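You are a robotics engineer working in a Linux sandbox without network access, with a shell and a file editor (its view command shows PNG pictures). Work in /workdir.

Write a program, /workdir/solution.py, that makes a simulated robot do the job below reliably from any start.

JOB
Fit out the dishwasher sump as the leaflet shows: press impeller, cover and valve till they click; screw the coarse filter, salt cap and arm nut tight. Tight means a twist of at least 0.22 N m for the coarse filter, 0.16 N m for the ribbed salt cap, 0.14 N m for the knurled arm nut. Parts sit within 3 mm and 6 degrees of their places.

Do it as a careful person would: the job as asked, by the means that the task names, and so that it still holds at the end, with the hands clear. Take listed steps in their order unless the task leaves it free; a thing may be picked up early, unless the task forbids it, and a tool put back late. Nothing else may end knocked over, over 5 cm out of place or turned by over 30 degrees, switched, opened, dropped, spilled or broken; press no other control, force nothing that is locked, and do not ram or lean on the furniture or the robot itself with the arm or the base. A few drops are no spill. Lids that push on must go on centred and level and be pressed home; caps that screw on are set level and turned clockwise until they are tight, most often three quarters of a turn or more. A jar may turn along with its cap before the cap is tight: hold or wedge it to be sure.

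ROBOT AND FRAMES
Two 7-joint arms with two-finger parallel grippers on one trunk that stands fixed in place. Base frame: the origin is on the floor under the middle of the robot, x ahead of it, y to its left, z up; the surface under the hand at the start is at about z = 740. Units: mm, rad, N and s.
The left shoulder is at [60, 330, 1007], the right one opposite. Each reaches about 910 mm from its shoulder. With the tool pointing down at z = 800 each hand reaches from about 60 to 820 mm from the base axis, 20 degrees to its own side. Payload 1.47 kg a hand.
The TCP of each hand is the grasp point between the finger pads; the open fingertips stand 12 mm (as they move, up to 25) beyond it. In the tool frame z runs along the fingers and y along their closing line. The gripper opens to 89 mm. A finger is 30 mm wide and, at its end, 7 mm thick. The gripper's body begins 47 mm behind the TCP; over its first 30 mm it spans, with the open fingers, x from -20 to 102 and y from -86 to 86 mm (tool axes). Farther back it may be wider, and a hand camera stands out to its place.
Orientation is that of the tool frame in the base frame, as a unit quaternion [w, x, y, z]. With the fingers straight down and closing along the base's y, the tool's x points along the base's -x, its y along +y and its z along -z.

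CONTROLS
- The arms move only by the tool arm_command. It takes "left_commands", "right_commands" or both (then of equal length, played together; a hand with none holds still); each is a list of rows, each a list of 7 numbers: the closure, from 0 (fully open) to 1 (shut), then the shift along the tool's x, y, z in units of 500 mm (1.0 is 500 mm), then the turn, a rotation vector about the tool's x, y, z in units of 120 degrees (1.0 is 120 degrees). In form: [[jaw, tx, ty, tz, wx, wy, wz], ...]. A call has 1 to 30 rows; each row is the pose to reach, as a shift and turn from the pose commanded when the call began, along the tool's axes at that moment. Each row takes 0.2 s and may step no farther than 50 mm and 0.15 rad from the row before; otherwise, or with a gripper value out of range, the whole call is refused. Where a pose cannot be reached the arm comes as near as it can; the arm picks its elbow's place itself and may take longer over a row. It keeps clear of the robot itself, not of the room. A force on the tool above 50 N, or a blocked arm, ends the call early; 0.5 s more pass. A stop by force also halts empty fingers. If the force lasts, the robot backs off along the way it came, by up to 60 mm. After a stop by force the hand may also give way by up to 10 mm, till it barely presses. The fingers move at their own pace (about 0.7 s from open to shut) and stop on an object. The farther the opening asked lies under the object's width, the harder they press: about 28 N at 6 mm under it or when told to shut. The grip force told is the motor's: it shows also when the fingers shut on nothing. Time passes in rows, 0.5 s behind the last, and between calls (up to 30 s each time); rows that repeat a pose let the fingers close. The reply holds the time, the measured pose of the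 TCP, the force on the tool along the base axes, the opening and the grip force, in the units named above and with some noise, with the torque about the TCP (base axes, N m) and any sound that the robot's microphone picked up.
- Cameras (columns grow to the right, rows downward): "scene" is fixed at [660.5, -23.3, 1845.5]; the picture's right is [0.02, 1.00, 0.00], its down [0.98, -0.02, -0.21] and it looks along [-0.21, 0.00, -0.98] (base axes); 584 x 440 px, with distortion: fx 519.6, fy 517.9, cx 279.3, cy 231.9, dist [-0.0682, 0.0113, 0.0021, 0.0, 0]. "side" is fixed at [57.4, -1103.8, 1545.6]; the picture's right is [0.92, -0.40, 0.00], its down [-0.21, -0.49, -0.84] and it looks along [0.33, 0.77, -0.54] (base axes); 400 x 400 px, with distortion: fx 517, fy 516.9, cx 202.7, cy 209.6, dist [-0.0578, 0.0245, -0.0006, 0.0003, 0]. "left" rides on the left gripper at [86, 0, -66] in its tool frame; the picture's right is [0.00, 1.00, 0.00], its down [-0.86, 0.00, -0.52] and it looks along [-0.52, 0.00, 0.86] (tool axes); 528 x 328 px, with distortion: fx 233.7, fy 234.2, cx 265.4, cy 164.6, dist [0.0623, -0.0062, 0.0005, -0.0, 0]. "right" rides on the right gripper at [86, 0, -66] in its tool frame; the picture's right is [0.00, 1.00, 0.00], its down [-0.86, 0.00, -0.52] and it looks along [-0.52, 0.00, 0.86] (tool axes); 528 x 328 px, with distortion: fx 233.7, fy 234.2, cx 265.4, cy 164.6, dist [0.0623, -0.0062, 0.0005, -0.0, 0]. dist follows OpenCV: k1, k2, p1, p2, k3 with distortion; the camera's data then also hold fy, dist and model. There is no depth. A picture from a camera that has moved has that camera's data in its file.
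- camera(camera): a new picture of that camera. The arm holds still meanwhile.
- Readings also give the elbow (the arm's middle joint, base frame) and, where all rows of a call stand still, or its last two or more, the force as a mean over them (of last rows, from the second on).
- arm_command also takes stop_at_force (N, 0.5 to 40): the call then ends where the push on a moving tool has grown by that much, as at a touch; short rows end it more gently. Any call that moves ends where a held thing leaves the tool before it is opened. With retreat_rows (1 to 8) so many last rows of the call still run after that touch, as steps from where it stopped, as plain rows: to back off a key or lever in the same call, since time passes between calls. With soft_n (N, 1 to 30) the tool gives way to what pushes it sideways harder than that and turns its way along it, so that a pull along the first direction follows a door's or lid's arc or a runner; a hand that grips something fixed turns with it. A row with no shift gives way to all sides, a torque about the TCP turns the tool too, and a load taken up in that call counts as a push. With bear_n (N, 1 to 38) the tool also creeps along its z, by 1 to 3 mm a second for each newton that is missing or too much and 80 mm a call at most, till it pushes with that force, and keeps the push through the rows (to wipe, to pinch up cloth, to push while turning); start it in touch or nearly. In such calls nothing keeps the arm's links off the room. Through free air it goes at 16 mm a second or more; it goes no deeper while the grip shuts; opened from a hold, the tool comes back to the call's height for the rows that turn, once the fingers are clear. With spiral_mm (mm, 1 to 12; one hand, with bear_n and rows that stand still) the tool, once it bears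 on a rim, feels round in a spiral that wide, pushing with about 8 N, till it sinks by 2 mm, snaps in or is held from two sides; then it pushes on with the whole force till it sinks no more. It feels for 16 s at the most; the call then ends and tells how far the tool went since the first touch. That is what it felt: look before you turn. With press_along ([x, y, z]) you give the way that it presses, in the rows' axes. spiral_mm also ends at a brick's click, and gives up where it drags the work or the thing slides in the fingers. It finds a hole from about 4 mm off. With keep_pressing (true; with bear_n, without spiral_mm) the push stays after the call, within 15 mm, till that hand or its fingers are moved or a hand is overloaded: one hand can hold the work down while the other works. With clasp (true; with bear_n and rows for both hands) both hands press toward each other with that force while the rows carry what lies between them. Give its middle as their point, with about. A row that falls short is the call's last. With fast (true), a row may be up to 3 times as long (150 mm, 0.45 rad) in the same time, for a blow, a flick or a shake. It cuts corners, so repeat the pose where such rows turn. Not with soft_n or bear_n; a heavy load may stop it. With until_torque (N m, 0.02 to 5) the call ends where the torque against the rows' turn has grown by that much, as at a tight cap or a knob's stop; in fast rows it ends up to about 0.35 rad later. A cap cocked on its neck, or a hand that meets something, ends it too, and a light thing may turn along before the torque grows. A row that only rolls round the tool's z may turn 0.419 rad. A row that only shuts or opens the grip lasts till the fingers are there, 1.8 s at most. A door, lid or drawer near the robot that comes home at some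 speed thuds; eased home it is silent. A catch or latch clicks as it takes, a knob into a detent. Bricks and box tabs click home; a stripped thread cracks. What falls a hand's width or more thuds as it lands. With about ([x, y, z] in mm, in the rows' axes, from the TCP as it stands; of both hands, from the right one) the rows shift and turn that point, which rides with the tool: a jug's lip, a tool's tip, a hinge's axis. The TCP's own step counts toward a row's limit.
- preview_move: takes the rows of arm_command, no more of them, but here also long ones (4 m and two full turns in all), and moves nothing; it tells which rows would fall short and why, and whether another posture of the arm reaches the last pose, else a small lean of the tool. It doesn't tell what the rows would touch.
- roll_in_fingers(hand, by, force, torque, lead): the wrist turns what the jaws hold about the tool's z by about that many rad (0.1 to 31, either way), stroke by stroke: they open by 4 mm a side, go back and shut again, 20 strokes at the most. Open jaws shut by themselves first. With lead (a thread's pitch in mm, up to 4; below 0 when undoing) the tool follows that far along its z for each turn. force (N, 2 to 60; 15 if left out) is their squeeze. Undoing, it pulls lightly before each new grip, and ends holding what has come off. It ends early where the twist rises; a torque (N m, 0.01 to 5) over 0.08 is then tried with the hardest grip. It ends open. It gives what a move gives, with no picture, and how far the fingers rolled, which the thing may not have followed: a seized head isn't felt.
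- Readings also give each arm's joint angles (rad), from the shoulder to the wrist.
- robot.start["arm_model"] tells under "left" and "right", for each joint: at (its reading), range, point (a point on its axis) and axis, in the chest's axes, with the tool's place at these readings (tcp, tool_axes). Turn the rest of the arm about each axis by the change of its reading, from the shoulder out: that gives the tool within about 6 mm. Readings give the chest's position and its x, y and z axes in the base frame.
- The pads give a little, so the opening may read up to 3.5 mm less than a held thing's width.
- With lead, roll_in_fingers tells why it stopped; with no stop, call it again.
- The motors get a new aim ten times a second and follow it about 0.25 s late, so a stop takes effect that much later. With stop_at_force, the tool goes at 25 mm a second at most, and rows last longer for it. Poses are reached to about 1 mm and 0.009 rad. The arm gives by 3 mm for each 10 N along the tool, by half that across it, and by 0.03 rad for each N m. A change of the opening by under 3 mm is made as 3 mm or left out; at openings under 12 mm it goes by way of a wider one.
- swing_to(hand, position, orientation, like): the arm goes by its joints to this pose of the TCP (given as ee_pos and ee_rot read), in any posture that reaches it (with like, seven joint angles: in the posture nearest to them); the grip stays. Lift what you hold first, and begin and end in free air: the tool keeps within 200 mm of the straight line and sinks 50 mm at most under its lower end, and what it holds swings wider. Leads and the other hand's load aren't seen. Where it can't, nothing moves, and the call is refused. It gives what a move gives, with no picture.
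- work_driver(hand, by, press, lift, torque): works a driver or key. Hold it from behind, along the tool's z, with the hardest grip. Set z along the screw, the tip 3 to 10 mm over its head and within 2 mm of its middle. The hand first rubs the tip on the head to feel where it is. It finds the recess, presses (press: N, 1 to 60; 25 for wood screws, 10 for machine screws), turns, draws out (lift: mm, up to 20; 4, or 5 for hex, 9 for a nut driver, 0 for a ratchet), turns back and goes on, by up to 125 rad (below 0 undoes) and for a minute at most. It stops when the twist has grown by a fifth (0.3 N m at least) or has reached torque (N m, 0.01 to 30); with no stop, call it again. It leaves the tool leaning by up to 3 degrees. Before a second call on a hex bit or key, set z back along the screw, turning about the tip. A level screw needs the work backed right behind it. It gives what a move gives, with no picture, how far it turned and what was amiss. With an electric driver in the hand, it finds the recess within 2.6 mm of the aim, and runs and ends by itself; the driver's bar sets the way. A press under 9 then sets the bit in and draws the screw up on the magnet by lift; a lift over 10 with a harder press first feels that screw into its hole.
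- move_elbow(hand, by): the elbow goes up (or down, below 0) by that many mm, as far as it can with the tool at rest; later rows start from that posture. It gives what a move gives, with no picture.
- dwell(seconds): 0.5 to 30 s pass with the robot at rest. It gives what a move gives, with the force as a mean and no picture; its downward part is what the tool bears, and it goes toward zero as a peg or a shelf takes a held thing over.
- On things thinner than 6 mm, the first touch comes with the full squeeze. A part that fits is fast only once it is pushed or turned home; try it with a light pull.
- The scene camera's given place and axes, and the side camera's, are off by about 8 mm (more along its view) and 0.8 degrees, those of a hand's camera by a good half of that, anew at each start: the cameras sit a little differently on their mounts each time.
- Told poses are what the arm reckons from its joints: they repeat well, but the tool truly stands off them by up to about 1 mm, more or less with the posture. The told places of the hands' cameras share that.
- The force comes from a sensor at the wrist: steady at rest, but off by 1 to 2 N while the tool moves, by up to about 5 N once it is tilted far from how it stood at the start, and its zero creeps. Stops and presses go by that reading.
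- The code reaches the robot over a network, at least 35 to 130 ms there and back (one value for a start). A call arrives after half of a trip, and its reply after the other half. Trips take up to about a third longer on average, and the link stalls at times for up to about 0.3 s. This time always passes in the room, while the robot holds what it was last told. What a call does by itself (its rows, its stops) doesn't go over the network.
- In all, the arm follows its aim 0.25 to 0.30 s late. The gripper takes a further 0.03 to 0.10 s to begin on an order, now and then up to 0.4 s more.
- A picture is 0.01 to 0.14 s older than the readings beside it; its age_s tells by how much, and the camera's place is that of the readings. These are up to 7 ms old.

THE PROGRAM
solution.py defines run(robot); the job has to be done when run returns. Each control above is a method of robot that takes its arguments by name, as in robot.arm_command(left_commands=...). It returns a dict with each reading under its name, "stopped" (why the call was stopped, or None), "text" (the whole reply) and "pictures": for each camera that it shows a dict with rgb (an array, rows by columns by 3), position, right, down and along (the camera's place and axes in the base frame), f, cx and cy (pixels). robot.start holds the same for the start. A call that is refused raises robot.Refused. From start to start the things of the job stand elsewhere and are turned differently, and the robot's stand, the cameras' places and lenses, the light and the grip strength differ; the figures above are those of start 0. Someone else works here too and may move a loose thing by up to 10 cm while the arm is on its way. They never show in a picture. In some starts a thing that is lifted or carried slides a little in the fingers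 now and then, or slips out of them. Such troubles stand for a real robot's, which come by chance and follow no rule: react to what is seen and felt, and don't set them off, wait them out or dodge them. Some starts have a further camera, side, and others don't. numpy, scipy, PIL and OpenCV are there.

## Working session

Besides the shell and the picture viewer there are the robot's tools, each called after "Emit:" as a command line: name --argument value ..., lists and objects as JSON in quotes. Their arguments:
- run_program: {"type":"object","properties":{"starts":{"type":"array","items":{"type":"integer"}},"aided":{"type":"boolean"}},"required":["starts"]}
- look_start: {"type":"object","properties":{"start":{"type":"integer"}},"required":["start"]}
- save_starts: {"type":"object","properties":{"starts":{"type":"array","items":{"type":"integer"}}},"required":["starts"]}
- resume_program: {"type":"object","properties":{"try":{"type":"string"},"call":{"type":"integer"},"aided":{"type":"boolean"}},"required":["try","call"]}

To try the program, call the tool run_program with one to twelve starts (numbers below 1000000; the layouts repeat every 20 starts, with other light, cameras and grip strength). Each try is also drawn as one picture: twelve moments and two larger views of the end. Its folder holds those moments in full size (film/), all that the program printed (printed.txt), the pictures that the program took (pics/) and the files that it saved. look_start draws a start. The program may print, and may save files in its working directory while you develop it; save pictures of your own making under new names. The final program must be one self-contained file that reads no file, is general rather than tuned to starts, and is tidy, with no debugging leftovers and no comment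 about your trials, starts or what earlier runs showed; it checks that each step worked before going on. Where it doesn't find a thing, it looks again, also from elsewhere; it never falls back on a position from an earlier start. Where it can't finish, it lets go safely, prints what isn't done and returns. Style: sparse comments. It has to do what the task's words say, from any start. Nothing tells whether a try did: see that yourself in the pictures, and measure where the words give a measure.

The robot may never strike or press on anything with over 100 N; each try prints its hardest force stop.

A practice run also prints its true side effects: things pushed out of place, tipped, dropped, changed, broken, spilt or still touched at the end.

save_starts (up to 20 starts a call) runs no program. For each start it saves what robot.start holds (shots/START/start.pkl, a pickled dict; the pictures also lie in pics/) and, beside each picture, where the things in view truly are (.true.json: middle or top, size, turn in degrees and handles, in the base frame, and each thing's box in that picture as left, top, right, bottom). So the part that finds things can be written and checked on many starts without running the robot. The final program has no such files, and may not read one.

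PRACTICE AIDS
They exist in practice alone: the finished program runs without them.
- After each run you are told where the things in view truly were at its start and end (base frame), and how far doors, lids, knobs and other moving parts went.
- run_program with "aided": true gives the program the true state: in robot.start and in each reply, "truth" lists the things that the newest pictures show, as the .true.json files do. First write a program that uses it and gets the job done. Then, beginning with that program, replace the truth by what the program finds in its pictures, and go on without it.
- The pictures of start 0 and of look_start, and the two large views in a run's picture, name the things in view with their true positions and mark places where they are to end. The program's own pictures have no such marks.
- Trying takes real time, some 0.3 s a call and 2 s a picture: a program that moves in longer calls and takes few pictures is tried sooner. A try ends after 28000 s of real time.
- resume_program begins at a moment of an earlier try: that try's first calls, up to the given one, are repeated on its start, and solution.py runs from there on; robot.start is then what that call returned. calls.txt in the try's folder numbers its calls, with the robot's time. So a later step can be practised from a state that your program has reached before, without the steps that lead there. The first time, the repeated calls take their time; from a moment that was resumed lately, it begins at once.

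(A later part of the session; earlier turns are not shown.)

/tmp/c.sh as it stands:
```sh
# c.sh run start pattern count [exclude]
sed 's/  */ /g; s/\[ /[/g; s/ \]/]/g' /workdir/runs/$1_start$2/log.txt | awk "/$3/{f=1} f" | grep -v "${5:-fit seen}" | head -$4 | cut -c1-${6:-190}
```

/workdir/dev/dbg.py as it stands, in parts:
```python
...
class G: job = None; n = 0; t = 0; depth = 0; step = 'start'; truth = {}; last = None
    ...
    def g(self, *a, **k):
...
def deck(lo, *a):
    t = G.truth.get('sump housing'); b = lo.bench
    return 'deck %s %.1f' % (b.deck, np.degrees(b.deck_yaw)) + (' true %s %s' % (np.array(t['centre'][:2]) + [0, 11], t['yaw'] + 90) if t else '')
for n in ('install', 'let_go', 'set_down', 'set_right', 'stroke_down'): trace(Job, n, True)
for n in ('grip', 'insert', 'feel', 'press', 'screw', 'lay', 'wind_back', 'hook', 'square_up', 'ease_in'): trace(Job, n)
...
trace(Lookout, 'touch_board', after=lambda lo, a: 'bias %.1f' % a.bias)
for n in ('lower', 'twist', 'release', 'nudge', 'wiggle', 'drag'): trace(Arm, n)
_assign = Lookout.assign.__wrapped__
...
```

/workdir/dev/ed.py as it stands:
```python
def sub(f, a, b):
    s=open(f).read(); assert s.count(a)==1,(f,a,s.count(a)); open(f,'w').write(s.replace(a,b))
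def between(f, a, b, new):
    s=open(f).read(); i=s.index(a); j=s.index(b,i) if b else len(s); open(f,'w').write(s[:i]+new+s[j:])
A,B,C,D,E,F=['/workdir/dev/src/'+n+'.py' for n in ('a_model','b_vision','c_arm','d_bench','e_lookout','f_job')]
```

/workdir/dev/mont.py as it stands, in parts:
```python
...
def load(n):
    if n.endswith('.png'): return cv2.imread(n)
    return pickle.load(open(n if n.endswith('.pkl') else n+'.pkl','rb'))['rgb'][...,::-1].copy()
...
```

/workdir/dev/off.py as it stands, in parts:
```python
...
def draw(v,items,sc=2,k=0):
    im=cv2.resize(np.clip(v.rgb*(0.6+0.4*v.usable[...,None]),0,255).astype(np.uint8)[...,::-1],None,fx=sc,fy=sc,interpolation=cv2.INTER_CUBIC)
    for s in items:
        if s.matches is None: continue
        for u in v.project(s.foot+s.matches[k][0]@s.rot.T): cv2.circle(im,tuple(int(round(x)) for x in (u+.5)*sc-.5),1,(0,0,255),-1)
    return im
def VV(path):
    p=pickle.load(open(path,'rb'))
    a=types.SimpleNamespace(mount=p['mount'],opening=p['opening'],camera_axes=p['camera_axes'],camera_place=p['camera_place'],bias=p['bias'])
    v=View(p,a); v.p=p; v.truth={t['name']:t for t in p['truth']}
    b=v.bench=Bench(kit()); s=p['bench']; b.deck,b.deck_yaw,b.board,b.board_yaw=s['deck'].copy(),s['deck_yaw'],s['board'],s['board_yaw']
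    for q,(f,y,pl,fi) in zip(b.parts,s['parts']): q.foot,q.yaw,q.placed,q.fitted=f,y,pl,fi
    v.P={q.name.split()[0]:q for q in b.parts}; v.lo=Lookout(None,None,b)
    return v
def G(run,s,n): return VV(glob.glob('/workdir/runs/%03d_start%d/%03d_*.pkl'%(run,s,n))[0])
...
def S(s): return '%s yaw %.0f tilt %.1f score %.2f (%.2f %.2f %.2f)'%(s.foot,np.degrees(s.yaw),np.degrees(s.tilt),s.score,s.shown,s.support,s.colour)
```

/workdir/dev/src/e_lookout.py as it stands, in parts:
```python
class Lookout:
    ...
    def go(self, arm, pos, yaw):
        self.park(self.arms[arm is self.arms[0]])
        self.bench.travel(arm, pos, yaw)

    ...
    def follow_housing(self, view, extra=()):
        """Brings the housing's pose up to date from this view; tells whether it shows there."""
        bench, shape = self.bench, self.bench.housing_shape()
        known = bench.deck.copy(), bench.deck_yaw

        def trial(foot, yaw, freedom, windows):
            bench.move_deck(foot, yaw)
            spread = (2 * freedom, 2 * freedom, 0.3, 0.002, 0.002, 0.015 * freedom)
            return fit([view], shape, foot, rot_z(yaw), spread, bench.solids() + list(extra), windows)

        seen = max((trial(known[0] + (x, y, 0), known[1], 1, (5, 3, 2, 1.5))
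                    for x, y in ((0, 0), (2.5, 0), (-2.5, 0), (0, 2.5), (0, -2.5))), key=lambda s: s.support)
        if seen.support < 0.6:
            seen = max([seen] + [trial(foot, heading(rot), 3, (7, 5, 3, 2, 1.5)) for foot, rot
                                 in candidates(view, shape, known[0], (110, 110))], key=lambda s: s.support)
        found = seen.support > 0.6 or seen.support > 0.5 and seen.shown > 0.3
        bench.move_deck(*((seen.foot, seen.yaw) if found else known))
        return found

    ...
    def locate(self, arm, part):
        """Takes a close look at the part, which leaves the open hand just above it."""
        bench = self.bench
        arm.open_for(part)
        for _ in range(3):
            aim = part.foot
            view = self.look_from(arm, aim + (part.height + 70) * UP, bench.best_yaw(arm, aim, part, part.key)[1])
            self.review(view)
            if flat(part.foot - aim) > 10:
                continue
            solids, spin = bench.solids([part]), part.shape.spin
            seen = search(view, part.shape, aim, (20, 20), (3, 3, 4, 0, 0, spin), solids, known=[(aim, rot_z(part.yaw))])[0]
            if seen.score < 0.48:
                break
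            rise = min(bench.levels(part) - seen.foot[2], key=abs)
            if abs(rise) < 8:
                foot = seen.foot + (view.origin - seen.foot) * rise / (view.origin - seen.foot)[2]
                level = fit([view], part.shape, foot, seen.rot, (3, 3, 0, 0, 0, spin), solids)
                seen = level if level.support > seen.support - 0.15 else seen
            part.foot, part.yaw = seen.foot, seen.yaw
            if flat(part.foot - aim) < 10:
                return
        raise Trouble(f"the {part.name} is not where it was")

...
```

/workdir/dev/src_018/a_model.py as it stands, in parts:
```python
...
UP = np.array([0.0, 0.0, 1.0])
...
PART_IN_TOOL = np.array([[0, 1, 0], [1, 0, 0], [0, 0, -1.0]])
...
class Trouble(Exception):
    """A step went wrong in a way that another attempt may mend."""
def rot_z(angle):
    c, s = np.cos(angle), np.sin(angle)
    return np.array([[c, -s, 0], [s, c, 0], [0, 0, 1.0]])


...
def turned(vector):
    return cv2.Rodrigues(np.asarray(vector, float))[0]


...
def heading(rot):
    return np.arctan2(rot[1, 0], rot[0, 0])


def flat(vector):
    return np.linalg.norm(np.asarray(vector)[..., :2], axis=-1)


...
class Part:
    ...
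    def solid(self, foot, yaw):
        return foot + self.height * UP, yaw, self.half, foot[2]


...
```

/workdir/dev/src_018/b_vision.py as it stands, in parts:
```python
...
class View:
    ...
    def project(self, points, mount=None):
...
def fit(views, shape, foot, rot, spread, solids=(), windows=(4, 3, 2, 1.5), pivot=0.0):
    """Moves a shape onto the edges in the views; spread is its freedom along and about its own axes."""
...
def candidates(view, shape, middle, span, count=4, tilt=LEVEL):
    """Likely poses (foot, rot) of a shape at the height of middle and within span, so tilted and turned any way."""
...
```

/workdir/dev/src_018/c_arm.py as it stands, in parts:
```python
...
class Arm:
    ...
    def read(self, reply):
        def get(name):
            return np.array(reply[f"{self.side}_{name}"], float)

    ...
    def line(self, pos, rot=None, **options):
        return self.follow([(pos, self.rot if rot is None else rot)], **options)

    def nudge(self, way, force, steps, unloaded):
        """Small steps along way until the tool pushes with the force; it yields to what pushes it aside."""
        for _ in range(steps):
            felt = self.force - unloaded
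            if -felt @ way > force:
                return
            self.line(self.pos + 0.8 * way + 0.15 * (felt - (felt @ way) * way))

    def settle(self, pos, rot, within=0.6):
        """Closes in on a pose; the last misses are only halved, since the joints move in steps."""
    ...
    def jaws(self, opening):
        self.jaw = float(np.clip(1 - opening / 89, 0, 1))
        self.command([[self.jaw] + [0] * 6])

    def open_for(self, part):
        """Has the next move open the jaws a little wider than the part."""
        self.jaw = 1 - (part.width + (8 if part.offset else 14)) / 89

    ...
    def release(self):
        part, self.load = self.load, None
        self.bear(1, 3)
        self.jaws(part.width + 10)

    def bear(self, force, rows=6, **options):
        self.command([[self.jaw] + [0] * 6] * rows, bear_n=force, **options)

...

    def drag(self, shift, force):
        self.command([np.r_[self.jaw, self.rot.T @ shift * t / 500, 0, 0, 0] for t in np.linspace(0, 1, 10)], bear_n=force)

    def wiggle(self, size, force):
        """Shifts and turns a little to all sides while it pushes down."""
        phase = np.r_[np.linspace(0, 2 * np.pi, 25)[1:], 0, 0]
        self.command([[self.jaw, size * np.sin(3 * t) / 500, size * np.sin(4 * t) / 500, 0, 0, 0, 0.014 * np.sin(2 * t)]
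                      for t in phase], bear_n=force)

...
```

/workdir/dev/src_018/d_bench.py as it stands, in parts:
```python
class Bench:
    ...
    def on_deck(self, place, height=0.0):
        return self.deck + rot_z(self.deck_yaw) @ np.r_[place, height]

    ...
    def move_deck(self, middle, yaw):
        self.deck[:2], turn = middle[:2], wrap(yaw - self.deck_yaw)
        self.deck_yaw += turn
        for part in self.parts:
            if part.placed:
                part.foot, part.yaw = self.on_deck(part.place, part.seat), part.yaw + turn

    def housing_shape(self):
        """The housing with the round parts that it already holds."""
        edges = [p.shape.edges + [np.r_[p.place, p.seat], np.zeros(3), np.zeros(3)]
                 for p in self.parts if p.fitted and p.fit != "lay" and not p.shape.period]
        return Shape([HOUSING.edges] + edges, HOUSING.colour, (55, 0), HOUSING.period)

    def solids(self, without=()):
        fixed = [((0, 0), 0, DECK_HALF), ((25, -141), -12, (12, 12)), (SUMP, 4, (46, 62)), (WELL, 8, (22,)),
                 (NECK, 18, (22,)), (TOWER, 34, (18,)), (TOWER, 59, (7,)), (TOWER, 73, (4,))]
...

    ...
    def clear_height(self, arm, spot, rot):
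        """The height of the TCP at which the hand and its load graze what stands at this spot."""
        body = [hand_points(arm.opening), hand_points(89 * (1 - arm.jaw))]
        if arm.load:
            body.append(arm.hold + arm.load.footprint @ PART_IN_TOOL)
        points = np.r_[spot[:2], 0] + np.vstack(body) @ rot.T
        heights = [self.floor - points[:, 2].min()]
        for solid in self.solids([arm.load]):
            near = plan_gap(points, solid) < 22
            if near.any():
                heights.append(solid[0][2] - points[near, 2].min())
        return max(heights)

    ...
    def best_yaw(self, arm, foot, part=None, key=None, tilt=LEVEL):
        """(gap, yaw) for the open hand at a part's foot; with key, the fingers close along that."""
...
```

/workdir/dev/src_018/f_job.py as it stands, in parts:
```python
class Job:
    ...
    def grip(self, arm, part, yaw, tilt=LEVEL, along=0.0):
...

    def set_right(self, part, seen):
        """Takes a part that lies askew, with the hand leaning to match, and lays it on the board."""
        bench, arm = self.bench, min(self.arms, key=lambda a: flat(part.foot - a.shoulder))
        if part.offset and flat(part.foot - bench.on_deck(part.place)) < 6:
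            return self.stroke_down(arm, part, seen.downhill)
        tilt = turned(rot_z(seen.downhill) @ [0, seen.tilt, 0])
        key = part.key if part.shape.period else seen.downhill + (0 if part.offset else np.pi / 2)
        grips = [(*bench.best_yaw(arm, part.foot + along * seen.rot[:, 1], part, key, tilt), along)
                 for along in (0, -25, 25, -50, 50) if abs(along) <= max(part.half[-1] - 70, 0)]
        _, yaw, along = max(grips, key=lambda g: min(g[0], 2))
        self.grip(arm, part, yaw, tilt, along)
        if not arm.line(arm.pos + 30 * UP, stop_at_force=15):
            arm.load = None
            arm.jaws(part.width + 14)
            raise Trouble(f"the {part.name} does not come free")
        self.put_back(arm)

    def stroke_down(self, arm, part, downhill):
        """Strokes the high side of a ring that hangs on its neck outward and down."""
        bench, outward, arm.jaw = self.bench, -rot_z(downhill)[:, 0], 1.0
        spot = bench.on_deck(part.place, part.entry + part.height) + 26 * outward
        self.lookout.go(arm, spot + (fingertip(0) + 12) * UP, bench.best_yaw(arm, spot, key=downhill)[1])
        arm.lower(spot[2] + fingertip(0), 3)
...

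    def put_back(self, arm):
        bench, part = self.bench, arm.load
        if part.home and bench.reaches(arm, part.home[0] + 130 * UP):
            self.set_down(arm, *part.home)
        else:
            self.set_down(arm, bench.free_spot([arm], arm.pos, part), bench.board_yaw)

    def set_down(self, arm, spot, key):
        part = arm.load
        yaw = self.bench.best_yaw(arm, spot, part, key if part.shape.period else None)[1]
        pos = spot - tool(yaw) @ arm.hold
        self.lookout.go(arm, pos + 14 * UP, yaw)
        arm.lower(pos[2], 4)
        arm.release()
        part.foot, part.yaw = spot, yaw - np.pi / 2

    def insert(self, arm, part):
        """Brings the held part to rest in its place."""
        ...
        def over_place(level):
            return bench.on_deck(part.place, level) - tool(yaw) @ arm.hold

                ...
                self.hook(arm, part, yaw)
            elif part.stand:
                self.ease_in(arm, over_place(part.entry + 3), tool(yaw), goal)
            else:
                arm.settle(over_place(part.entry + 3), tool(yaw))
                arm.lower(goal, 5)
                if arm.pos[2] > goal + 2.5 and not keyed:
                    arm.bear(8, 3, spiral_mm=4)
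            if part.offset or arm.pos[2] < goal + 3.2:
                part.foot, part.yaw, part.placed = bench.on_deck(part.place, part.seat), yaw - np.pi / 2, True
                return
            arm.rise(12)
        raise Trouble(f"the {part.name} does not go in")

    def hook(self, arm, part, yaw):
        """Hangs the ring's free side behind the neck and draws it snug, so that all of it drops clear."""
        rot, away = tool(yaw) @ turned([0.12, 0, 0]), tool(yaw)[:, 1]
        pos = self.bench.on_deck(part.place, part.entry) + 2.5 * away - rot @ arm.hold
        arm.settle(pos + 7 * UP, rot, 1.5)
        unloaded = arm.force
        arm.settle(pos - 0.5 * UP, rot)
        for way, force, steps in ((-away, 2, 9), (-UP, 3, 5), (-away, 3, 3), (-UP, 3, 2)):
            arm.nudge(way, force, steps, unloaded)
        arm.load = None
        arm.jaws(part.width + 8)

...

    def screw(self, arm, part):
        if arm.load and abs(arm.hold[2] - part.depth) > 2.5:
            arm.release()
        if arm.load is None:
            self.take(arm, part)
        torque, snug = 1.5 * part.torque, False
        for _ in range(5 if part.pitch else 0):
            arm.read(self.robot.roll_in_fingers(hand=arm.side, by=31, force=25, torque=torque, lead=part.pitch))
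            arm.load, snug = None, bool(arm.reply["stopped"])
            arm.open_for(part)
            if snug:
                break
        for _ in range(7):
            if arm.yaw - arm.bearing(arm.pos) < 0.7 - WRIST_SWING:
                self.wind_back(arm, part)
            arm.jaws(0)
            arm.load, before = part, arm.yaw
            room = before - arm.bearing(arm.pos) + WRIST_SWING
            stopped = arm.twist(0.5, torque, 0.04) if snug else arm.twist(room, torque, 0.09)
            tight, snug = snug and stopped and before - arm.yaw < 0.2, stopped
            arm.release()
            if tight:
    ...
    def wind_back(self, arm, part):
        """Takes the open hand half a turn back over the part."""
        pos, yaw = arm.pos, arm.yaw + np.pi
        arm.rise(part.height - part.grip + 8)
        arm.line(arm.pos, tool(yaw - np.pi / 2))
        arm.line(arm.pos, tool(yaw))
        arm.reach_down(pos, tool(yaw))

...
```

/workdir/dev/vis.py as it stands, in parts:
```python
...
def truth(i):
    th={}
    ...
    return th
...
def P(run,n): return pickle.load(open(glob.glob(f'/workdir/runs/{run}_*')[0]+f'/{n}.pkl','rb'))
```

```bash
cd /workdir/runs; for s in $(seq 108 119); do echo "== $s"; sed 's/  */ /g; s/\[ /[/g; s/ \]/]/g' 018_start$s/log.txt | awk '/> install seal/{f=1} /> install flat/{f=0} f' | grep "< grip\|line_up\|nudge\|look.*TRUE" | sed -n '2,7p' | sed 's/yaw [-0-9.]* //; s/Tz [-0-9.]* //; s/seal ring@.*//' | cut -c1-110; done
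```

```text
== 108
 222 < grip r [-61.4 -200.6 -24.6] F [-0.2 0.6 -0.7] w 10.8/28 
 225 look 019_seal_ring TRUE [-46.7 -90.9 39.] -4.0 tilt 1
 225 < line_up r [-24.9 -94.5 64.4] F [-0.2 0.4 -0.8] w 10.8/28 -> 0.00 hold [-0.9 23.5 25.2]
 235 < nudge r [-25.6 -95.8 45.7] F [-2. 0.1 -0.2] w 10.8/27 [1. -0.1 -0.] 2 9 [0.1 0.2 -0.6] -> 
 239 < nudge r [-25.4 -95.8 44.] F [-1.3 -0.2 4.1] w 10.8/28 [-0. -0. -1.] 3 5 [0.1 0.2 -0.6] -> 
 241 < nudge r [-25.3 -95.7 44.] F [-3. 0.9 3.1] w 10.8/28 [1. -0.1 -0.] 3 3 [0.1 0.2 -0.6] -> 
== 109
 240 < grip r [-63.8 -199.2 -24.5] F [-0.1 0.2 -0.1] w 10.8/28 
 244 look 023_seal_ring TRUE [-47. -92.2 40.] -2.0 tilt 1
 244 < line_up r [-23.3 -92. 65.2] F [-0.2 0.1 -0.5] w 10.8/28 -> -0.00 hold [0.2 22.1 25.5]
 252 < nudge r [-26.4 -91.2 44.9] F [-4. -0.7 1.1] w 10.8/28 [1. 0. -0.] 2 9 [-0.3 -0.2 -0.2] -> 
 256 < nudge r [-26. -92. 44.1] F [-1.5 -0.9 3.9] w 10.8/28 [-0. -0. -1.] 3 5 [-0.3 -0.2 -0.2] -> 
 258 < nudge r [-25.9 -92. 44.1] F [-3.6 -1. 3.4] w 10.8/28 [1. 0. -0.] 3 3 [-0.3 -0.2 -0.2] -> 
== 110
 208 < grip r [-64.3 -203.2 -24.2] F [0.1 0.5 -0.2] w 10.8/28 
 211 look 019_seal_ring TRUE [-46.3 -91.9 38.] 0.0 tilt 3
 211 < line_up r [-22.8 -96.9 66.1] F [0.1 0.5 -0.5] w 10.5/28 -> -0.00 hold [0.5 21.9 25.7]
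 217 < nudge r [-29.3 -94.6 46.9] F [-2.2 -1. 8.9] w 10.5/28 [1. -0.2 -0.] 2 9 [0.2 0.7 -0.1] -> 
 217 < nudge r [-29.3 -94.6 46.9] F [-2.2 -1. 8.9] w 10.5/28 [-0. -0. -1.] 3 5 [0.2 0.7 -0.1] -> 
 220 < nudge r [-28.7 -94.6 46.8] F [-2.6 0.3 5.1] w 10.5/28 [1. -0.2 -0.] 3 3 [0.2 0.7 -0.1] -> 
== 111
 214 < grip r [-63.8 -200.7 -24.] F [0. 0.2 0.] w 10.9/28 
 217 look 019_seal_ring TRUE [-46.4 -91.4 40.] -2.0 tilt 0
 217 < line_up r [-23.8 -91.2 66.] F [-0.3 0. 0.1] w 10.9/28 -> 0.00 hold [-0.1 22.3 26.]
 230 < nudge r [-25.5 -92.5 45.9] F [-2.9 -0.4 0.3] w 10.9/28 [1. -0. -0.] 2 9 [-0.2 0.1 0.] -> 
 234 < nudge r [-25.5 -92.7 43.9] F [-1.3 -0.6 4.4] w 10.9/28 [-0. -0. -1.] 3 5 [-0.2 0.1 0.] -> 
 236 < nudge r [-25.3 -92.7 43.9] F [-4.1 0.6 3.9] w 10.9/28 [1. -0. -0.] 3 3 [-0.2 0.1 0.] -> 
== 112
 217 < grip r [-62.5 -199.8 -24.1] F [-0.2 0.5 0.2] w 10.8/28 
 221 look 019_seal_ring TRUE [-46.2 -91.1 39.] -6.0 tilt 1
 221 < line_up r [-24.3 -92.5 64.7] F [0.2 0.2 0.2] w 10.8/28 -> 0.00 hold [-1. 22.8 25.7]
 231 < nudge r [-26.9 -94.3 46.2] F [-2. 1.1 0.5] w 10.8/28 [1. -0.1 -0.] 2 9 [0.2 0.2 0.1] -> 
 236 < nudge r [-26.7 -94.2 43.9] F [-1.4 -0.4 4.7] w 10.8/28 [-0. -0. -1.] 3 5 [0.2 0.2 0.1] -> 
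 240 < nudge r [-26.6 -94.1 43.9] F [-3.8 0.9 2.5] w 10.8/28 [1. -0.1 -0.] 3 3 [0.2 0.2 0.1] -> 
== 113
 220 < grip r [-62.1 -200.6 -24.1] F [-0.1 0.2 -0.1] w 10.8/28 
 224 look 019_seal_ring TRUE [-46.6 -91. 39.] -3.0 tilt 1
 224 < line_up r [-25. -91.1 65.4] F [0. 0.1 -0.1] w 10.8/28 -> 0.00 hold [-0.6 22.5 25.7]
 234 < nudge r [-26.1 -93.1 45.] F [-4.4 1. -0.8] w 10.8/28 [1. -0. -0.] 2 9 [-0.1 0.2 -0.6] -> 
 239 < nudge r [-25.9 -92.9 44.] F [-1.2 -0.5 4.2] w 10.8/28 [-0. -0. -1.] 3 5 [-0.1 0.2 -0.6] -> 
 240 < nudge r [-25.8 -92.8 43.8] F [-3.3 -0.8 5.1] w 10.8/28 [1. -0. -0.] 3 3 [-0.1 0.2 -0.6] -> 
== 114
 217 < grip r [-63.4 -202.4 -24.1] F [0. 0. 0.9] w 10.8/28 
 221 look 019_seal_ring TRUE [-45.3 -91.4 40.] -6.0 tilt 0
 221 < line_up r [-22. -95.8 66.1] F [-0.3 0.2 -0.2] w 10.8/28 -> -0.00 hold [-0.1 22.4 25.8]
 228 < nudge r [-25.5 -96.7 45.6] F [-2.5 1.5 0.3] w 10.8/28 [1. -0.2 -0.] 2 9 [-0.6 0.1 0.] -> 
 232 < nudge r [-25.1 -96.6 44.1] F [-1.3 -0.4 4.3] w 10.8/28 [-0. -0. -1.] 3 5 [-0.6 0.1 0.] -> 
 235 < nudge r [-24.9 -96.5 44.1] F [-3.5 1. 2.1] w 10.8/28 [1. -0.2 -0.] 3 3 [-0.6 0.1 0.] -> 
== 115
 241 < grip r [-64. -199.1 -24.6] F [0.4 -0.6 -1.] w 10.9/28 
 245 look 020_seal_ring TRUE [-46.4 -91.8 39.] -2.0 tilt 1
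 245 < line_up r [-22.4 -91.1 64.8] F [0.1 -0.6 -0.2] w 10.9/28 -> -0.00 hold [0.4 22.8 25.3]
 256 < nudge r [-24.2 -91.6 44.2] F [-1.9 -0.6 -0.5] w 10.9/28 [1. 0. -0.] 2 9 [0.5 -0.2 -0.4] -> 
 259 < nudge r [-24.3 -91.7 44.1] F [-1.5 -0.4 3.9] w 10.9/28 [-0. -0. -1.] 3 5 [0.5 -0.2 -0.4] -> 
 262 < nudge r [-24.1 -91.7 44.1] F [-4.8 -1. 1.8] w 10.9/28 [1. 0. -0.] 3 3 [0.5 -0.2 -0.4] -> 
== 116
 212 < grip r [-62.7 -202.9 -24.7] F [-0.2 -0.2 -0.8] w 10.8/27 
 216 look 020_seal_ring TRUE [-46.5 -91.2 38.] -3.0 tilt 0
 216 < line_up r [-25.5 -93.9 64.] F [-0.1 -0.2 -1.] w 10.8/28 -> -0.00 hold [-1.8 22. 25.2]
 225 < nudge r [-28.5 -95.6 44.8] F [-2.2 1.2 -0.1] w 10.8/28 [1. -0.1 -0.] 2 9 [-0.2 -0.1 -0.8] -> 
 228 < nudge r [-28.5 -95.5 44.1] F [-0.9 0. 2.9] w 10.8/28 [-0. -0. -1.] 3 5 [-0.2 -0.1 -0.8] -> 
 231 < nudge r [-27.8 -95. 44.] F [-4. 0.9 1.8] w 10.8/28 [1. -0.1 -0.] 3 3 [-0.2 -0.1 -0.8] -> 
== 117
 459 < grip r [-68.5 -204.8 -24.] F [0.1 0. -0.2] w 10.8/28 
 463 look 036_seal_ring TRUE [-42.9 -93.7 40.] 2.0 tilt 0
 463 < line_up r [-18.4 -91.4 66.1] F [-0.1 -0.3 0.1] w 10.8/28 -> -0.00 hold [0.3 22.7 26.]
 473 < nudge r [-21.9 -90.9 45.8] F [-2.4 -0.8 0.] w 10.8/28 [1. 0.1 -0.] 2 9 [-0.1 -0.2 0.] -> 
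 478 < nudge r [-21.7 -91.1 43.8] F [-1.5 -0.7 5.1] w 10.8/28 [-0. -0. -1.] 3 5 [-0.1 -0.2 0.] -> 
 481 < nudge r [-21.4 -91.1 43.8] F [-5.6 -0.8 3.1] w 10.8/28 [1. 0.1 -0.] 3 3 [-0.1 -0.2 0.] -> 
== 118
 225 < grip r [-61.6 -202.6 -24.] F [0.1 -0.1 0.] w 10.8/28 
 229 look 019_seal_ring TRUE [-45.7 -91.5 40.] -6.0 tilt 1
 229 < line_up r [-24.6 -94.6 66.3] F [0.1 -0.2 0.2] w 10.8/28 -> 0.00 hold [-1.5 22.3 26.]
 240 < nudge r [-26.4 -96.4 46.] F [-2.5 -0.6 0.5] w 10.8/28 [1. -0.2 -0.] 2 9 [0.3 0. 0.] -> 
 245 < nudge r [-26.5 -96.6 44.1] F [-1.2 -1.1 4.5] w 10.8/28 [-0. -0. -1.] 3 5 [0.3 0. 0.] -> 
 248 < nudge r [-26.3 -96.8 44.1] F [-3.7 1.4 2.2] w 10.8/28 [1. -0.2 -0.] 3 3 [0.3 0. 0.] -> 
== 119
 227 < grip r [-63.8 -201.1 -24.2] F [0.6 0. -0.7] w 10.8/28 
 231 look 019_seal_ring TRUE [-45.1 -92.2 40.] -8.0 tilt 0
 231 < line_up r [-21.8 -98.5 65.5] F [0.5 -0.4 -0.9] w 10.8/28 -> -0.00 hold [-1.4 23.4 25.8]
 239 < nudge r [-26. -97.4 45.9] F [-2.2 0.4 -0.6] w 10.8/28 [1. -0.2 -0.] 2 9 [0.6 -0.2 -0.4] -> 
 244 < nudge r [-25.9 -97.6 44.1] F [-0.7 -1.2 3.7] w 10.8/29 [-0. -0. -1.] 3 5 [0.6 -0.2 -0.4] -> 
 246 < nudge r [-25.8 -97.5 44.1] F [-3.7 -0.3 3.] w 10.8/28 [1. -0.2 -0.] 3 3 [0.6 -0.2 -0.4] -> 
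```

```bash
/tmp/c.sh 018 117 "> install check" 64 "assign\|in_place\|sits\|fit seen" 175
```

```text
 75 > install check valve@[-75.1 370.3 -48.1] 0
 79 look 009_check_valve TRUE [-75.7 370. -50.] 0.0 tilt 0
 79 < locate l [-74.8 370.5 51.4] yaw -0.76 F [-0.2 -0.1 0.2] Tz -0.01 w 36.0/0 check valve@[-75.5 371. -50.] 0 -> 
 84 < grip l [-75.4 370.9 -6.2] yaw -0.76 F [-0.2 -0.1 0.1] Tz -0.01 w 22.4/28 check valve@[-75.5 371. -50.] 0 -0.76 -> 
 90 look 010_check_valve TRUE [53.3 30. 23.] 0.0 tilt 1
 90 < follow_housing -> True deck [438.9 -115.1 812.] 0.2 true [438. -115.] 0.0
 90 < line_up l [53.3 31. 66.8] yaw -0.76 F [-0.4 -0.1 0.1] Tz -0.01 w 22.4/28 -> 0.00 hold [0.2 -0.1 40.1]
 95 < lower l [52.4 30.3 28.8] yaw -0.76 F [-1.8 0.9 4.1] Tz -0.01 w 22.4/27 837.05 5 -> 
 112 ! l [52.1 31.5 28.7] yaw -0.76 F [-11.6 -4.6 9.] Tz -0.01 w 22.4/28 ['the left tool went since the first touch: [-0.5, 0.9, -0.1]']
 116 look 011_check_valve TRUE [52.1 29.1 18.] 0.0 tilt 3
 116 < follow_housing -> True deck [439.5 -113.8 812.] 0.3 true [439. -114.] 0.0
 116 < line_up l [51.6 28.4 62.1] yaw -0.76 F [0. 0. 0.] Tz 0.00 w 22.4/28 -> 0.00 hold [0.2 -0.1 40.1]
 121 < lower l [53.1 30.3 29.5] yaw -0.76 F [-2.5 0.1 4.3] Tz 0.00 w 22.4/28 837.05 5 -> 
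 130 ! l [52. 31.3 29.3] yaw -0.76 F [-0.7 -0.8 0.7] Tz -0.01 w 22.4/28 ['the left tool went since the first touch: [-0.8, 1.2, -0.1]', 'stopped in row 3 (left hand): it sank 
 133 look 012_check_valve TRUE [52.5 29.8 18.] 0.0 tilt 2
 133 < follow_housing -> True deck [439.7 -114. 812.] 0.4 true [439. -114.] 0.0
 133 < line_up l [52.2 30.1 62.7] yaw -0.76 F [0. -0.3 -0.1] Tz 0.00 w 22.4/28 -> 0.00 hold [0.2 -0.1 40.1]
 141 < lower l [52.6 30.2 29.3] yaw -0.76 F [-2.6 1.1 5.7] Tz 0.00 w 22.4/28 837.05 5 -> 
 158 ! l [51.2 32.7 28.9] yaw -0.75 F [-9. -11.6 7.9] Tz 0.02 w 22.4/28 ['the left tool went since the first touch: [-1.5, 2.2, -0.2]']
 160 X insert Trouble('the check valve does not go in')
 160 X install Trouble('the check valve does not go in')
 160 > let_go
 161 > set_down l [54. 37.9 41.1] yaw -0.74 F [-2.8 0.5 -1.] Tz 0.01 w 22.4/27 [363.2 256. 762.] 0.00
 169 < lower l [-75.7 369.8 -5.7] yaw -0.76 F [-1. -0.2 3.3] Tz 0.00 w 22.4/28 802.05 4 -> 
 172 < release l [-76.3 370.4 -5.8] yaw -0.76 F [0.1 -0.3 -0.1] Tz 0.00 w 32.5/0 -> 
 172 < set_down l [-76.3 370.4 -5.8] yaw -0.76 F [0.1 -0.3 -0.1] Tz 0.00 w 32.5/0 [363.2 256. 762.] 0.00 -> 
 172 < let_go -> 
 172 > install check valve@[-76.6 370. -50.] -134
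 172 > hunt check valve@[-76.6 370. -50.] -134 [363.4 256.4 806.2]
 178 look 013_check_valve TRUE [-77.7 370. -50.] 1.0 tilt 0
 184 look 014_check_valve TRUE [-77.7 370. -50.] 1.0 tilt 0
 184 < poses [,] check valve [363.4 256.4 806.2] -> [seen [-76.8 370.5 -48.9] score 0.79 (1.00 0.79 0.75) tilt 0.4 yaw 159.6, seen [-77. 370.6 -49.] score 0.78 (1.00 0.78 0.74
 191 look 015_check_valve TRUE [-77.7 370. -50.] 1.0 tilt 0
 191 < locate l [-77.5 371. 50.7] yaw -1.54 F [0. -0.3 -0.1] Tz 0.00 w 36.4/0 check valve@[-76.7 371.1 -50.] 0 -> 
 191 < hunt check valve@[-76.7 371.1 -50.] 0 [363.4 256.4 806.2] -> 
 193 look 016_check_valve TRUE [-77.7 370. -50.] 1.0 tilt 0
 193 < locate l [-76.7 371.2 48.3] yaw -1.55 F [0.1 -0.3 -0.1] Tz 0.00 w 36.4/0 check valve@[-76.5 371.5 -50.] 0 -> 
 200 < grip l [-76.3 371.4 -5.9] yaw -1.55 F [-0.2 -0.1 0.1] Tz 0.00 w 22.8/28 check valve@[-76.5 371.5 -50.] 0 -1.54 -> 
 206 look 017_check_valve TRUE [52.3 30. 22.] 1.0 tilt 0
 206 < follow_housing -> False deck [439.7 -114. 812.] 0.4 true [442. -108.] 2.0
 206 X line_up Trouble('the housing is not to be seen')
 206 X insert Trouble('the housing is not to be seen')
 206 X install Trouble('the housing is not to be seen')
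 206 > let_go
 208 > set_down l [52.8 30.5 66.] yaw -1.55 F [-0.1 -0.3 -0.3] Tz 0.00 w 22.8/28 [363.3 257.5 762.] 0.00
 215 < lower l [-75.9 370.8 -6.] yaw -1.55 F [-0.9 -0.1 3.2] Tz 0.00 w 22.8/28 806.06 4 -> 
 218 < release l [-75.9 370.9 -5.9] yaw -1.54 F [0. -0.4 0.] Tz -0.01 w 32.5/0 -> 
 218 < set_down l [-75.9 370.9 -5.9] yaw -1.54 F [0. -0.4 0.] Tz -0.01 w 32.5/0 [363.3 257.5 762.] 0.00 -> 
 218 < let_go -> 
 218 > install check valve@[-76.5 371.5 -50.] -178
 218 > hunt check valve@[-76.5 371.5 -50.] -178 [363.8 256.9 806.1]
 226 look 018_check_valve TRUE [-75.7 370. -50.] 1.0 tilt 0
 232 look 019_check_valve TRUE [-75.7 370. -50.] 1.0 tilt 0
 232 < poses [,] check valve [363.8 256.9 806.1] -> [seen [-75.5 369.7 -48.8] score 0.82 (1.00 0.82 0.74) tilt 0.4 yaw 0.0, seen [-75.5 369.7 -48.8] score 0.82 (1.00 0.82 0.73
 239 look 020_check_valve TRUE [-75.7 370. -50.] 1.0 tilt 0
 239 < locate l [-75.8 368.9 50.1] yaw -1.55 F [-0.2 -0.3 0.] Tz 0.00 w 36.0/0 check valve@[-75.3 370.1 -50.] 0 -> 
 239 < hunt check valve@[-75.3 370.1 -50.] 0 [363.8 256.9 806.1] -> 
 241 look 021_check_valve TRUE [-75.7 370. -50.] 1.0 tilt 0
 241 < locate l [-74.8 369.8 49.2] yaw -1.55 F [-0.2 -0.4 -0.1] Tz 0.00 w 36.0/0 check valve@[-75.1 370.3 -50.] 0 -> 
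 249 < grip l [-75.1 370.1 -5.9] yaw -1.55 F [-0.7 0. 2.4] Tz 0.00 w 22.8/28 check valve@[-75.1 370.3 -50.] 0 -1.55 -> 
 255 look 022_check_valve TRUE [52.3 29. 22.] 1.0 tilt 1
 255 < follow_housing -> False deck [439.7 -114. 812.] -359.6 true [442. -108.] 2.0
 255 X line_up Trouble('the housing is not to be seen')
 255 X insert Trouble('the housing is not to be seen')
```

```bash
cd /workdir/dev; cat /tmp/t16.py; /tmp/c.sh 018 117 "look 010" 7 "zzz" 175; cat > /tmp/t20.py <<'E'
import sys; sys.path.insert(0,'/workdir/dev')
from off import *
v=G(18,117,10); p=v.P['check']
rot,foot=v.tool_rot@PART_IN_TOOL, v.tool_pos+v.tool_rot@v.p['hold']
print(v.p['hold'])
ss=[fit([v],p.shape,foot+s*UP,rot,(1,0,3,0,0,0),(),(6,4,3,2,1.5)) for s in (0,-6,5)]
for s in ss: print(S(s), v.tool_rot.T@(s.foot-v.tool_pos))
s0=fit([v],p.shape,foot,rot,(0.01,0,0.01,0,0,0),(),(2,))
print(S(s0))
a=draw(v,[ss[0]],5); b=draw(v,[s0],5); c=draw(v,[],5)
u=v.project(foot+14*UP)*5; x,y=int(u[0]),int(u[1])
cv2.imwrite('/tmp/e01.png',np.hstack([k[y-220:y+220,x-200:x+200] for k in (a,b,c)]))
v=G(18,117,17); b=v.bench; sh=b.housing_shape()
known=b.deck.copy(),b.deck_yaw
for foot,rot in candidates(v,sh,known[0],(110,110)):
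    b.move_deck(foot,heading(rot)); s=fit([v],sh,foot,rot,(6,6,.3,.002,.002,.045),b.solids(),(7,5,3,2,1.5)); print(foot,np.degrees(heading(rot)),S(s))
E
python3 /tmp/t20.py
```

```text
exec(open('/workdir/dev/off.py').read())
import collections
R=collections.defaultdict(list)
for f in sorted(glob.glob('/workdir/runs/01[58]_start*/0*.pkl')):
    p=pickle.load(open(f,'rb'))
    if not p['load']: continue
    v=VV(f); part=[q for q in v.bench.parts if q.name==p['load']][0]; t=v.truth.get(part.name)
    if t is None or t['tilt']>4: continue
    hold=p['hold']; rot,foot=v.tool_rot@PART_IN_TOOL, v.tool_pos+v.tool_rot@hold
    spin=part.shape.spin/2
    tight,*slid=(fit([v],part.shape,foot+s*UP,rot,(1,2 if part.offset else 0,3,0,0,spin),(),(6,4,3,2,1.5)) for s in (0,-6,5))
    tight=max([tight]+[s for s in slid if s.support>tight.support+0.1],key=lambda s:s.support)
    tz=t['centre'][2]-part.height/2
    R[part.name].append((tight.foot[2]-tz,tz-foot[2],tight.support))
for k,r in R.items():
    r=np.array(r); big=np.abs(r[:,1]-np.median(r[:,1]))>1.6
    print('%-16s n%d est-true %.1f sd %.1f max %.1f | nominal off %.1f | sup min %.2f med %.2f | slid:'%(k,len(r),np.median(r[:,0]),r[:,0].std(),np.abs(r[:,0]-np.median(r[:,0])).max(),np.median(r[:,1]),r[:,2].min(),np.median(r[:,2])),' '.join('%.1f/%.1f'%(a+b,b) for a,b,_ in r[big]))
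 90 look 010_check_valve TRUE [53.3 30. 23.] 0.0 tilt 1
 90 fit seen [52.1 32.6 20.8] score 0.52 (0.93 0.59 0.46) tilt 1.2 yaw -133.7
 90 < follow_housing -> True deck [438.9 -115.1 812.] 0.2 true [438. -115.] 0.0
 90 < line_up l [53.3 31. 66.8] yaw -0.76 F [-0.4 -0.1 0.1] Tz -0.01 w 22.4/28 -> 0.00 hold [0.2 -0.1 40.1]
 95 < lower l [52.4 30.3 28.8] yaw -0.76 F [-1.8 0.9 4.1] Tz -0.01 w 22.4/27 837.05 5 -> 
 112 ! l [52.1 31.5 28.7] yaw -0.76 F [-11.6 -4.6 9.] Tz -0.01 w 22.4/28 ['the left tool went since the first touch: [-0.5, 0.9, -0.1]']
 116 look 011_check_valve TRUE [52.1 29.1 18.] 0.0 tilt 3
[ 0.16  0.   43.76]
[493.44 -84.96 836.3 ] yaw -134 tilt 0.7 score 0.18 (0.90 0.21 0.45) [ 0.16 -0.51 42.05]
[493.28 -85.13 828.62] yaw -134 tilt 0.7 score 0.17 (0.93 0.18 0.53) [ 0.14 -0.29 49.72]
[493.15 -85.27 838.3 ] yaw -134 tilt 0.7 score 0.39 (0.95 0.45 0.44) [ 0.17 -0.07 40.05]
[493.09 -85.33 834.6 ] yaw -134 tilt 0.7 score 0.08 (0.95 0.10 0.40)
[ 432.06 -114.    812.  ] -7.630955994543707 [ 431.78 -112.71  811.98] yaw -7 tilt 0.0 score 0.33 (0.48 0.34 0.84)
[462.76 -67.95 812.  ] -93.5746252641672 [463.51 -68.65 811.71] yaw -94 tilt 0.0 score 0.18 (0.70 0.18 0.76)
[470.44 -37.26 812.  ] 83.07888029396938 [470.76 -37.24 812.08] yaw 83 tilt 0.0 score 0.23 (0.67 0.23 0.76)
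[508.81 -90.98 812.  ] 100.26761414789407 [507.9  -90.73 812.06] yaw 101 tilt 0.0 score 0.15 (0.64 0.15 0.76)
```

View /tmp/e01.png

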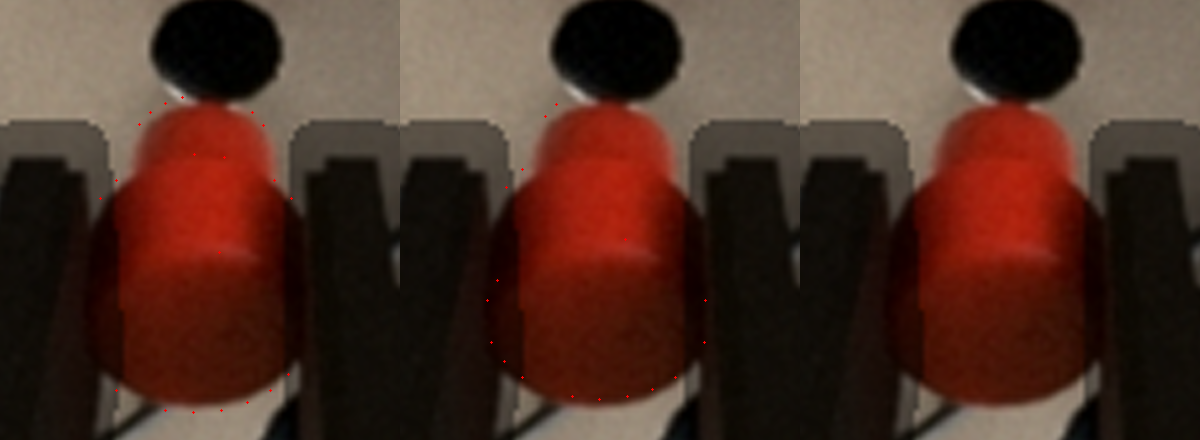

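```bash
cd /workdir/dev; cat > /tmp/t21.py <<'E'
exec(open('/workdir/dev/off.py').read())
import collections
R=collections.defaultdict(list)
for f in sorted(glob.glob('/workdir/runs/01[4578]_start*/0*.pkl')):
    p=pickle.load(open(f,'rb'))
    if not p['load']: continue
    v=VV(f); part=[q for q in v.bench.parts if q.name==p['load']][0]; t=v.truth.get(part.name)
    if t is None or t['tilt']>4: continue
    hold=p['hold'].copy(); hold[2]=part.depth; rot,foot=v.tool_rot@PART_IN_TOOL, v.tool_pos+v.tool_rot@hold
    spin=part.shape.spin/2
    tight,*slid=(fit([v],part.shape,foot+s*UP,rot,(1,2 if part.offset else 0,3,0,0,spin),(),(6,4,3,2,1.5)) for s in (0,-6,5))
    tight=max([tight]+[s for s in slid if s.support>tight.support+0.1],key=lambda s:s.support)
    tz=t['centre'][2]-part.height/2
    R[part.name].append((tight.foot[2]-foot[2],tz-foot[2],tight.support,f[14:30]+f[30:34]))
for k,r in R.items():
    n=[x[3] for x in r]; r=np.array([x[:3] for x in r]); m=np.median(r[:,1]); r[:,1]-=m
    odd=(np.abs(r[:,0])>2.3)|(np.abs(r[:,1])>1.8)
    print('%-16s n%d bias %.1f sd %.1f sup p10 %.2f med %.2f | est/true/sup:'%(k,len(r),np.median(r[:,0]-r[:,1]),(r[:,0]-r[:,1]).std(),np.percentile(r[:,2],10),np.median(r[:,2])),'  '.join('%.1f/%.1f/%.2f'%tuple(x) for x in r[odd]))
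E
python3 /tmp/t21.py
```

```text
check valve      n31 bias 0.6 sd 1.1 sup p10 0.32 med 0.44 | est/true/sup: 3.9/1.3/0.45
pump impeller    n27 bias -0.4 sd 0.7 sup p10 0.49 med 0.61 | est/true/sup: 
micro filter     n34 bias 0.5 sd 0.8 sup p10 0.47 med 0.69 | est/true/sup: 2.4/1.0/0.46
pump cover       n26 bias -0.1 sd 0.8 sup p10 0.49 med 0.67 | est/true/sup: 
seal ring        n26 bias 0.5 sd 0.3 sup p10 0.69 med 0.76 | est/true/sup: 
flat filter      n102 bias 0.4 sd 0.8 sup p10 0.43 med 0.50 | est/true/sup: 3.6/0.6/0.48  2.6/2.9/0.49  3.9/4.3/0.52  3.2/4.0/0.40  5.2/4.8/0.43  5.3/4.9/0.43
ribbed salt cap  n26 bias 0.1 sd 0.9 sup p10 0.40 med 0.57 | est/true/sup: 5.6/5.2/0.67
coarse filter    n27 bias 0.3 sd 1.0 sup p10 0.52 med 0.64 | est/true/sup: 2.5/0.0/0.62  -7.2/-6.4/0.64  -5.3/-6.2/0.70  -3.0/-2.5/0.53  3.0/0.3/0.61
bearing ring     n25 bias 0.6 sd 0.9 sup p10 0.49 med 0.62 | est/true/sup: 
short spray arm  n28 bias 0.0 sd 0.5 sup p10 0.64 med 0.75 | est/true/sup: -6.0/-6.4/0.74  -6.1/-6.2/0.73  -6.0/-6.1/0.77  -2.5/-2.9/0.73  -5.4/-5.7/0.68
thrust washer    n24 bias 0.2 sd 0.9 sup p10 0.53 med 0.61 | est/true/sup: 2.3/0.4/0.61
knurled arm nut  n21 bias 0.1 sd 0.7 sup p10 0.42 med 0.52 | est/true/sup: 2.4/2.8/0.55
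```

```bash
cd /workdir/dev; cat > /tmp/p1.py <<'E'
import sys; sys.path.insert(0,'/workdir/dev')
from ed import *
sub(C,'''            felt = self.force - unloaded
            if -felt @ way > force:
                return
            self.line(self.pos + 0.8 * way + 0.15 * (felt - (felt @ way) * way))
''','''            felt = self.force - unloaded
            aside = felt - (felt @ way) * way
            if -felt @ way > force + 0.5 * np.linalg.norm(aside):
                return
            self.line(self.pos + 0.8 * way + 0.15 * aside)
''')
sub(C,'''until the tool pushes with the force; it yields to what pushes it aside."""''','''until the tool pushes with the force beyond friction; it yields sideways."""''')
sub(C,'''        part, self.load = self.load, None
        self.bear(1, 3)
        self.jaws(part.width + 10)
''','''        part, self.load = self.load, None
        if part:
            self.bear(1, 3)
            self.jaws(part.width + 10)
''')
between(C,'    def drag(self','    def wiggle','')
sub(F,'((-away, 2, 9), (-UP, 3, 5), (-away, 3, 3), (-UP, 3, 2))','((-away, 1.8, 10), (-UP, 2.5, 5), (-away, 2, 3), (-UP, 2, 2))')
between(F,'    def set_right','    def put_back','''    def set_right(self, part, seen):
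        """Takes a part that lies askew, with the hand leaning to match, and lays it on the board."""
        bench, arm = self.bench, min(self.arms, key=lambda a: flat(part.foot - a.shoulder))
        lean, droop = seen.tilt, 0
        if part.offset and flat(part.foot - bench.on_deck(part.place)) < 6:
            # A ring that hangs on its neck is taken upright, where it stands out over the rim.
            part.foot = np.r_[part.foot[:2], bench.deck[2] + part.entry] + rot_z(seen.downhill) @ [3, 0, 0]
            lean, droop = 0.03, 16
        tilt = turned(rot_z(seen.downhill) @ [0, lean, 0])
        key = part.key if part.shape.period else seen.downhill + (0 if part.offset else np.pi / 2)
        grips = [(*bench.best_yaw(arm, part.foot + along * seen.rot[:, 1], part, key, tilt), along)
                 for along in (0, -25, 25, -50, 50) if abs(along) <= max(part.half[-1] - 70, 0)]
        _, yaw, along = max(grips, key=lambda g: min(g[0], 2))
        self.grip(arm, part, yaw, tilt, along)
        arm.hold[2] += droop
        if not arm.line(arm.pos + 30 * UP, stop_at_force=15):
            arm.load = None
            arm.jaws(part.width + 14)
            raise Trouble(f"the {part.name} does not come free")
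        self.put_back(arm)

''')
sub(F,'''        for _ in range(3):
            self.lookout.go(arm, over_place(part.entry + 22), yaw)''','''        for slack in (3.2, 5.5, 5.5):
            self.lookout.go(arm, over_place(part.entry + 22), yaw)''')
sub(F,'arm.pos[2] < goal + 3.2:','arm.pos[2] < goal + slack:')
sub(F,'''        if arm.load:
            arm.release()
        top =''','''        arm.release()
        top =''')
sub(F,'''        if arm.load:
            arm.release()
        if part.stand:''','''        arm.release()
        if part.stand:''')
between(F,'    def screw(','        for _ in range(7):','''    def screw(self, arm, part):
        if arm.load and abs(arm.hold[2] - part.depth) > 2.5:
            part.foot = self.bench.on_deck(part.place, part.rest)
            arm.release()
        if arm.load is None:
            self.grip(arm, part, self.bench.best_yaw(arm, part.foot, part, part.key)[1])
        torque, snug = 1.5 * part.torque, False
        for _ in range(8 if part.pitch else 0):
            arm.read(self.robot.roll_in_fingers(hand=arm.side, by=10, force=25, torque=torque, lead=part.pitch))
            arm.load, snug = None, bool(arm.reply["stopped"])
            arm.open_for(part)
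            if snug:
                break
''')
sub(F,'''        pos, yaw = arm.pos, arm.yaw + np.pi
''','''        arm.release()
        pos, yaw = arm.pos, arm.yaw + np.pi
''')
between(E,'        seen = max((trial(known[0] + (x, y, 0)','        found = seen','''        seen = max((trial(known[0] + (x, y, 0), known[1], 1, (5, 3, 2, 1.5))
                    for x, y in ((0, 0), (2.5, 0), (-2.5, 0), (0, 2.5), (0, -2.5))), key=lambda s: s.support)
        if seen.support < 0.6:
            seeds = [(known[0] + (x, y, 0), known[1]) for x, y in product(range(-10, 11, 5), repeat=2)]
            seeds += [(foot, heading(rot)) for foot, rot in candidates(view, shape, known[0], (110, 110))]
            seen = max([seen] + [trial(*seed, 3, (7, 5, 3, 2, 1.5)) for seed in seeds], key=lambda s: s.support)
''')
E
python3 /tmp/p1.py; sed -i "s/, 'stroke_down'//; s/, 'drag'//" dbg.py
cat > /tmp/t22.py <<'E'
exec(open('/workdir/dev/off.py').read())
for n in (17,22):
    v=G(18,117,n); p=v.P['check']; t=time.time()
    foot=v.tool_pos+v.tool_rot@v.p['hold']
    print(v.lo.follow_housing(v,[p.solid(foot,0)]), v.bench.deck, np.degrees(v.bench.deck_yaw), v.truth['sump housing']['centre'], time.time()-t)
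# displaced beliefs
rng=np.random.default_rng(0); res=[]
for f in sorted(glob.glob('/workdir/runs/018_start11[1-4]/0*.pkl')):
    v=VV(f)
    if not v.p['load']: continue
    p=[q for q in v.bench.parts if q.name==v.p['load']][0]; b=v.bench; foot=v.tool_pos+v.tool_rot@v.p['hold']; ex=[p.solid(foot,heading(v.tool_rot@PART_IN_TOOL))]
    v.lo.follow_housing(v,ex); d0,y0=b.deck.copy(),b.deck_yaw; out=[]
    for r,dy in((7,.035),(12,.06),(40,.2)):
        an=rng.uniform(0,7); b.move_deck(d0+r*np.array([np.cos(an),np.sin(an),0]),y0+dy*rng.choice([-1,1]))
        ok=v.lo.follow_housing(v,ex); out.append(1 if ok and flat(b.deck-d0)<1.5 else -1 if ok else 0)
    res.append(out)
res=np.array(res); print(len(res),(res==1).sum(0),(res==-1).sum(0))
E
python3 /tmp/t22.py
```

```text
True [ 442.8  -107.89  812.  ] 2.0112324516082705 [442.0, -119.0, 823.0] 1.6922919750213623
True [ 442.85 -107.77  812.  ] -357.96548382985407 [442.0, -119.0, 823.0] 1.8001267910003662
48 [45 37 18] [3 2 5]
```

```bash
cd /workdir/dev; cat > /tmp/t23.py <<'E'
exec(open('/workdir/dev/off.py').read())
rng=np.random.default_rng(0); res=[]
for f in sorted(glob.glob('/workdir/runs/018_start1*/0*.pkl')):
    p=pickle.load(open(f,'rb'))
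    if p['bench']['deck'] is None or int(f.split('/')[-1][:3])<9: continue
    v=VV(f); b=v.bench
    if v.p['load'] or flat(v.tool_pos-b.deck)>110 or v.tool_pos[2]-b.deck[2]<135: continue
    if '110' in f and rng.random()<0.6: continue
    if not v.lo.follow_housing(v): print('nf',f); continue
    d0,y0=b.deck.copy(),b.deck_yaw; out=[]
    for r,dy in((40,.2),(90,.1)):
        an=rng.uniform(0,7); b.move_deck(d0+r*np.array([np.cos(an),np.sin(an),0]),y0+dy*rng.choice([-1,1]))
        ok=v.lo.follow_housing(v); out.append(1 if ok and flat(b.deck-d0)<1.5 else -1 if ok else 0)
    res.append(out); print(f[23:40],int(v.tool_pos[2]-b.deck[2]),out,end=' | ')
res=np.array(res); print(len(res),(res==1).sum(0),(res==-1).sum(0))
E
timeout 560 python3 /tmp/t23.py
```

```text
108/038_knurled_a 170 [0, 0] | 109/042_knurled_a 170 [1, 0] | 110/022_seal_ring 139 [0, 1] | 110/023_seal_ring 139 [0, 0] | 110/026_seal_ring 139 [0, 0] | 110/035_seal_ring 140 [0, 0] | 110/044_coarse_fi 139 [1, 1] | 110/046_coarse_fi 140 [1, 1] | 110/054_coarse_fi 140 [1, 1] | 110/063_coarse_fi 139 [1, 0] | 110/068_coarse_fi 139 [1, 1] | 110/077_coarse_fi 139 [0, 1] | 110/090_coarse_fi 139 [1, 1] | 110/096_coarse_fi 140 [1, 1] | 111/039_knurled_a 170 [0, 0] | 112/038_knurled_a 171 [1, 0] | 113/038_knurled_a 170 [0, 1] | 114/025_ribbed_sa 139 [1, 1] | 114/040_knurled_a 171 [1, 1] | 115/026_ribbed_sa 140 [1, 1] | 115/041_knurled_a 171 [1, 0] | 116/039_knurled_a 170 [0, 1] | 117/055_knurled_a 170 [0, 1] | 118/025_ribbed_sa 140 [1, 1] | 118/040_knurled_a 170 [1, 1] | 119/025_ribbed_sa 140 [1, 1] | 119/040_knurled_a 170 [1, 1] | 27 [17 18] [0 0]
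```

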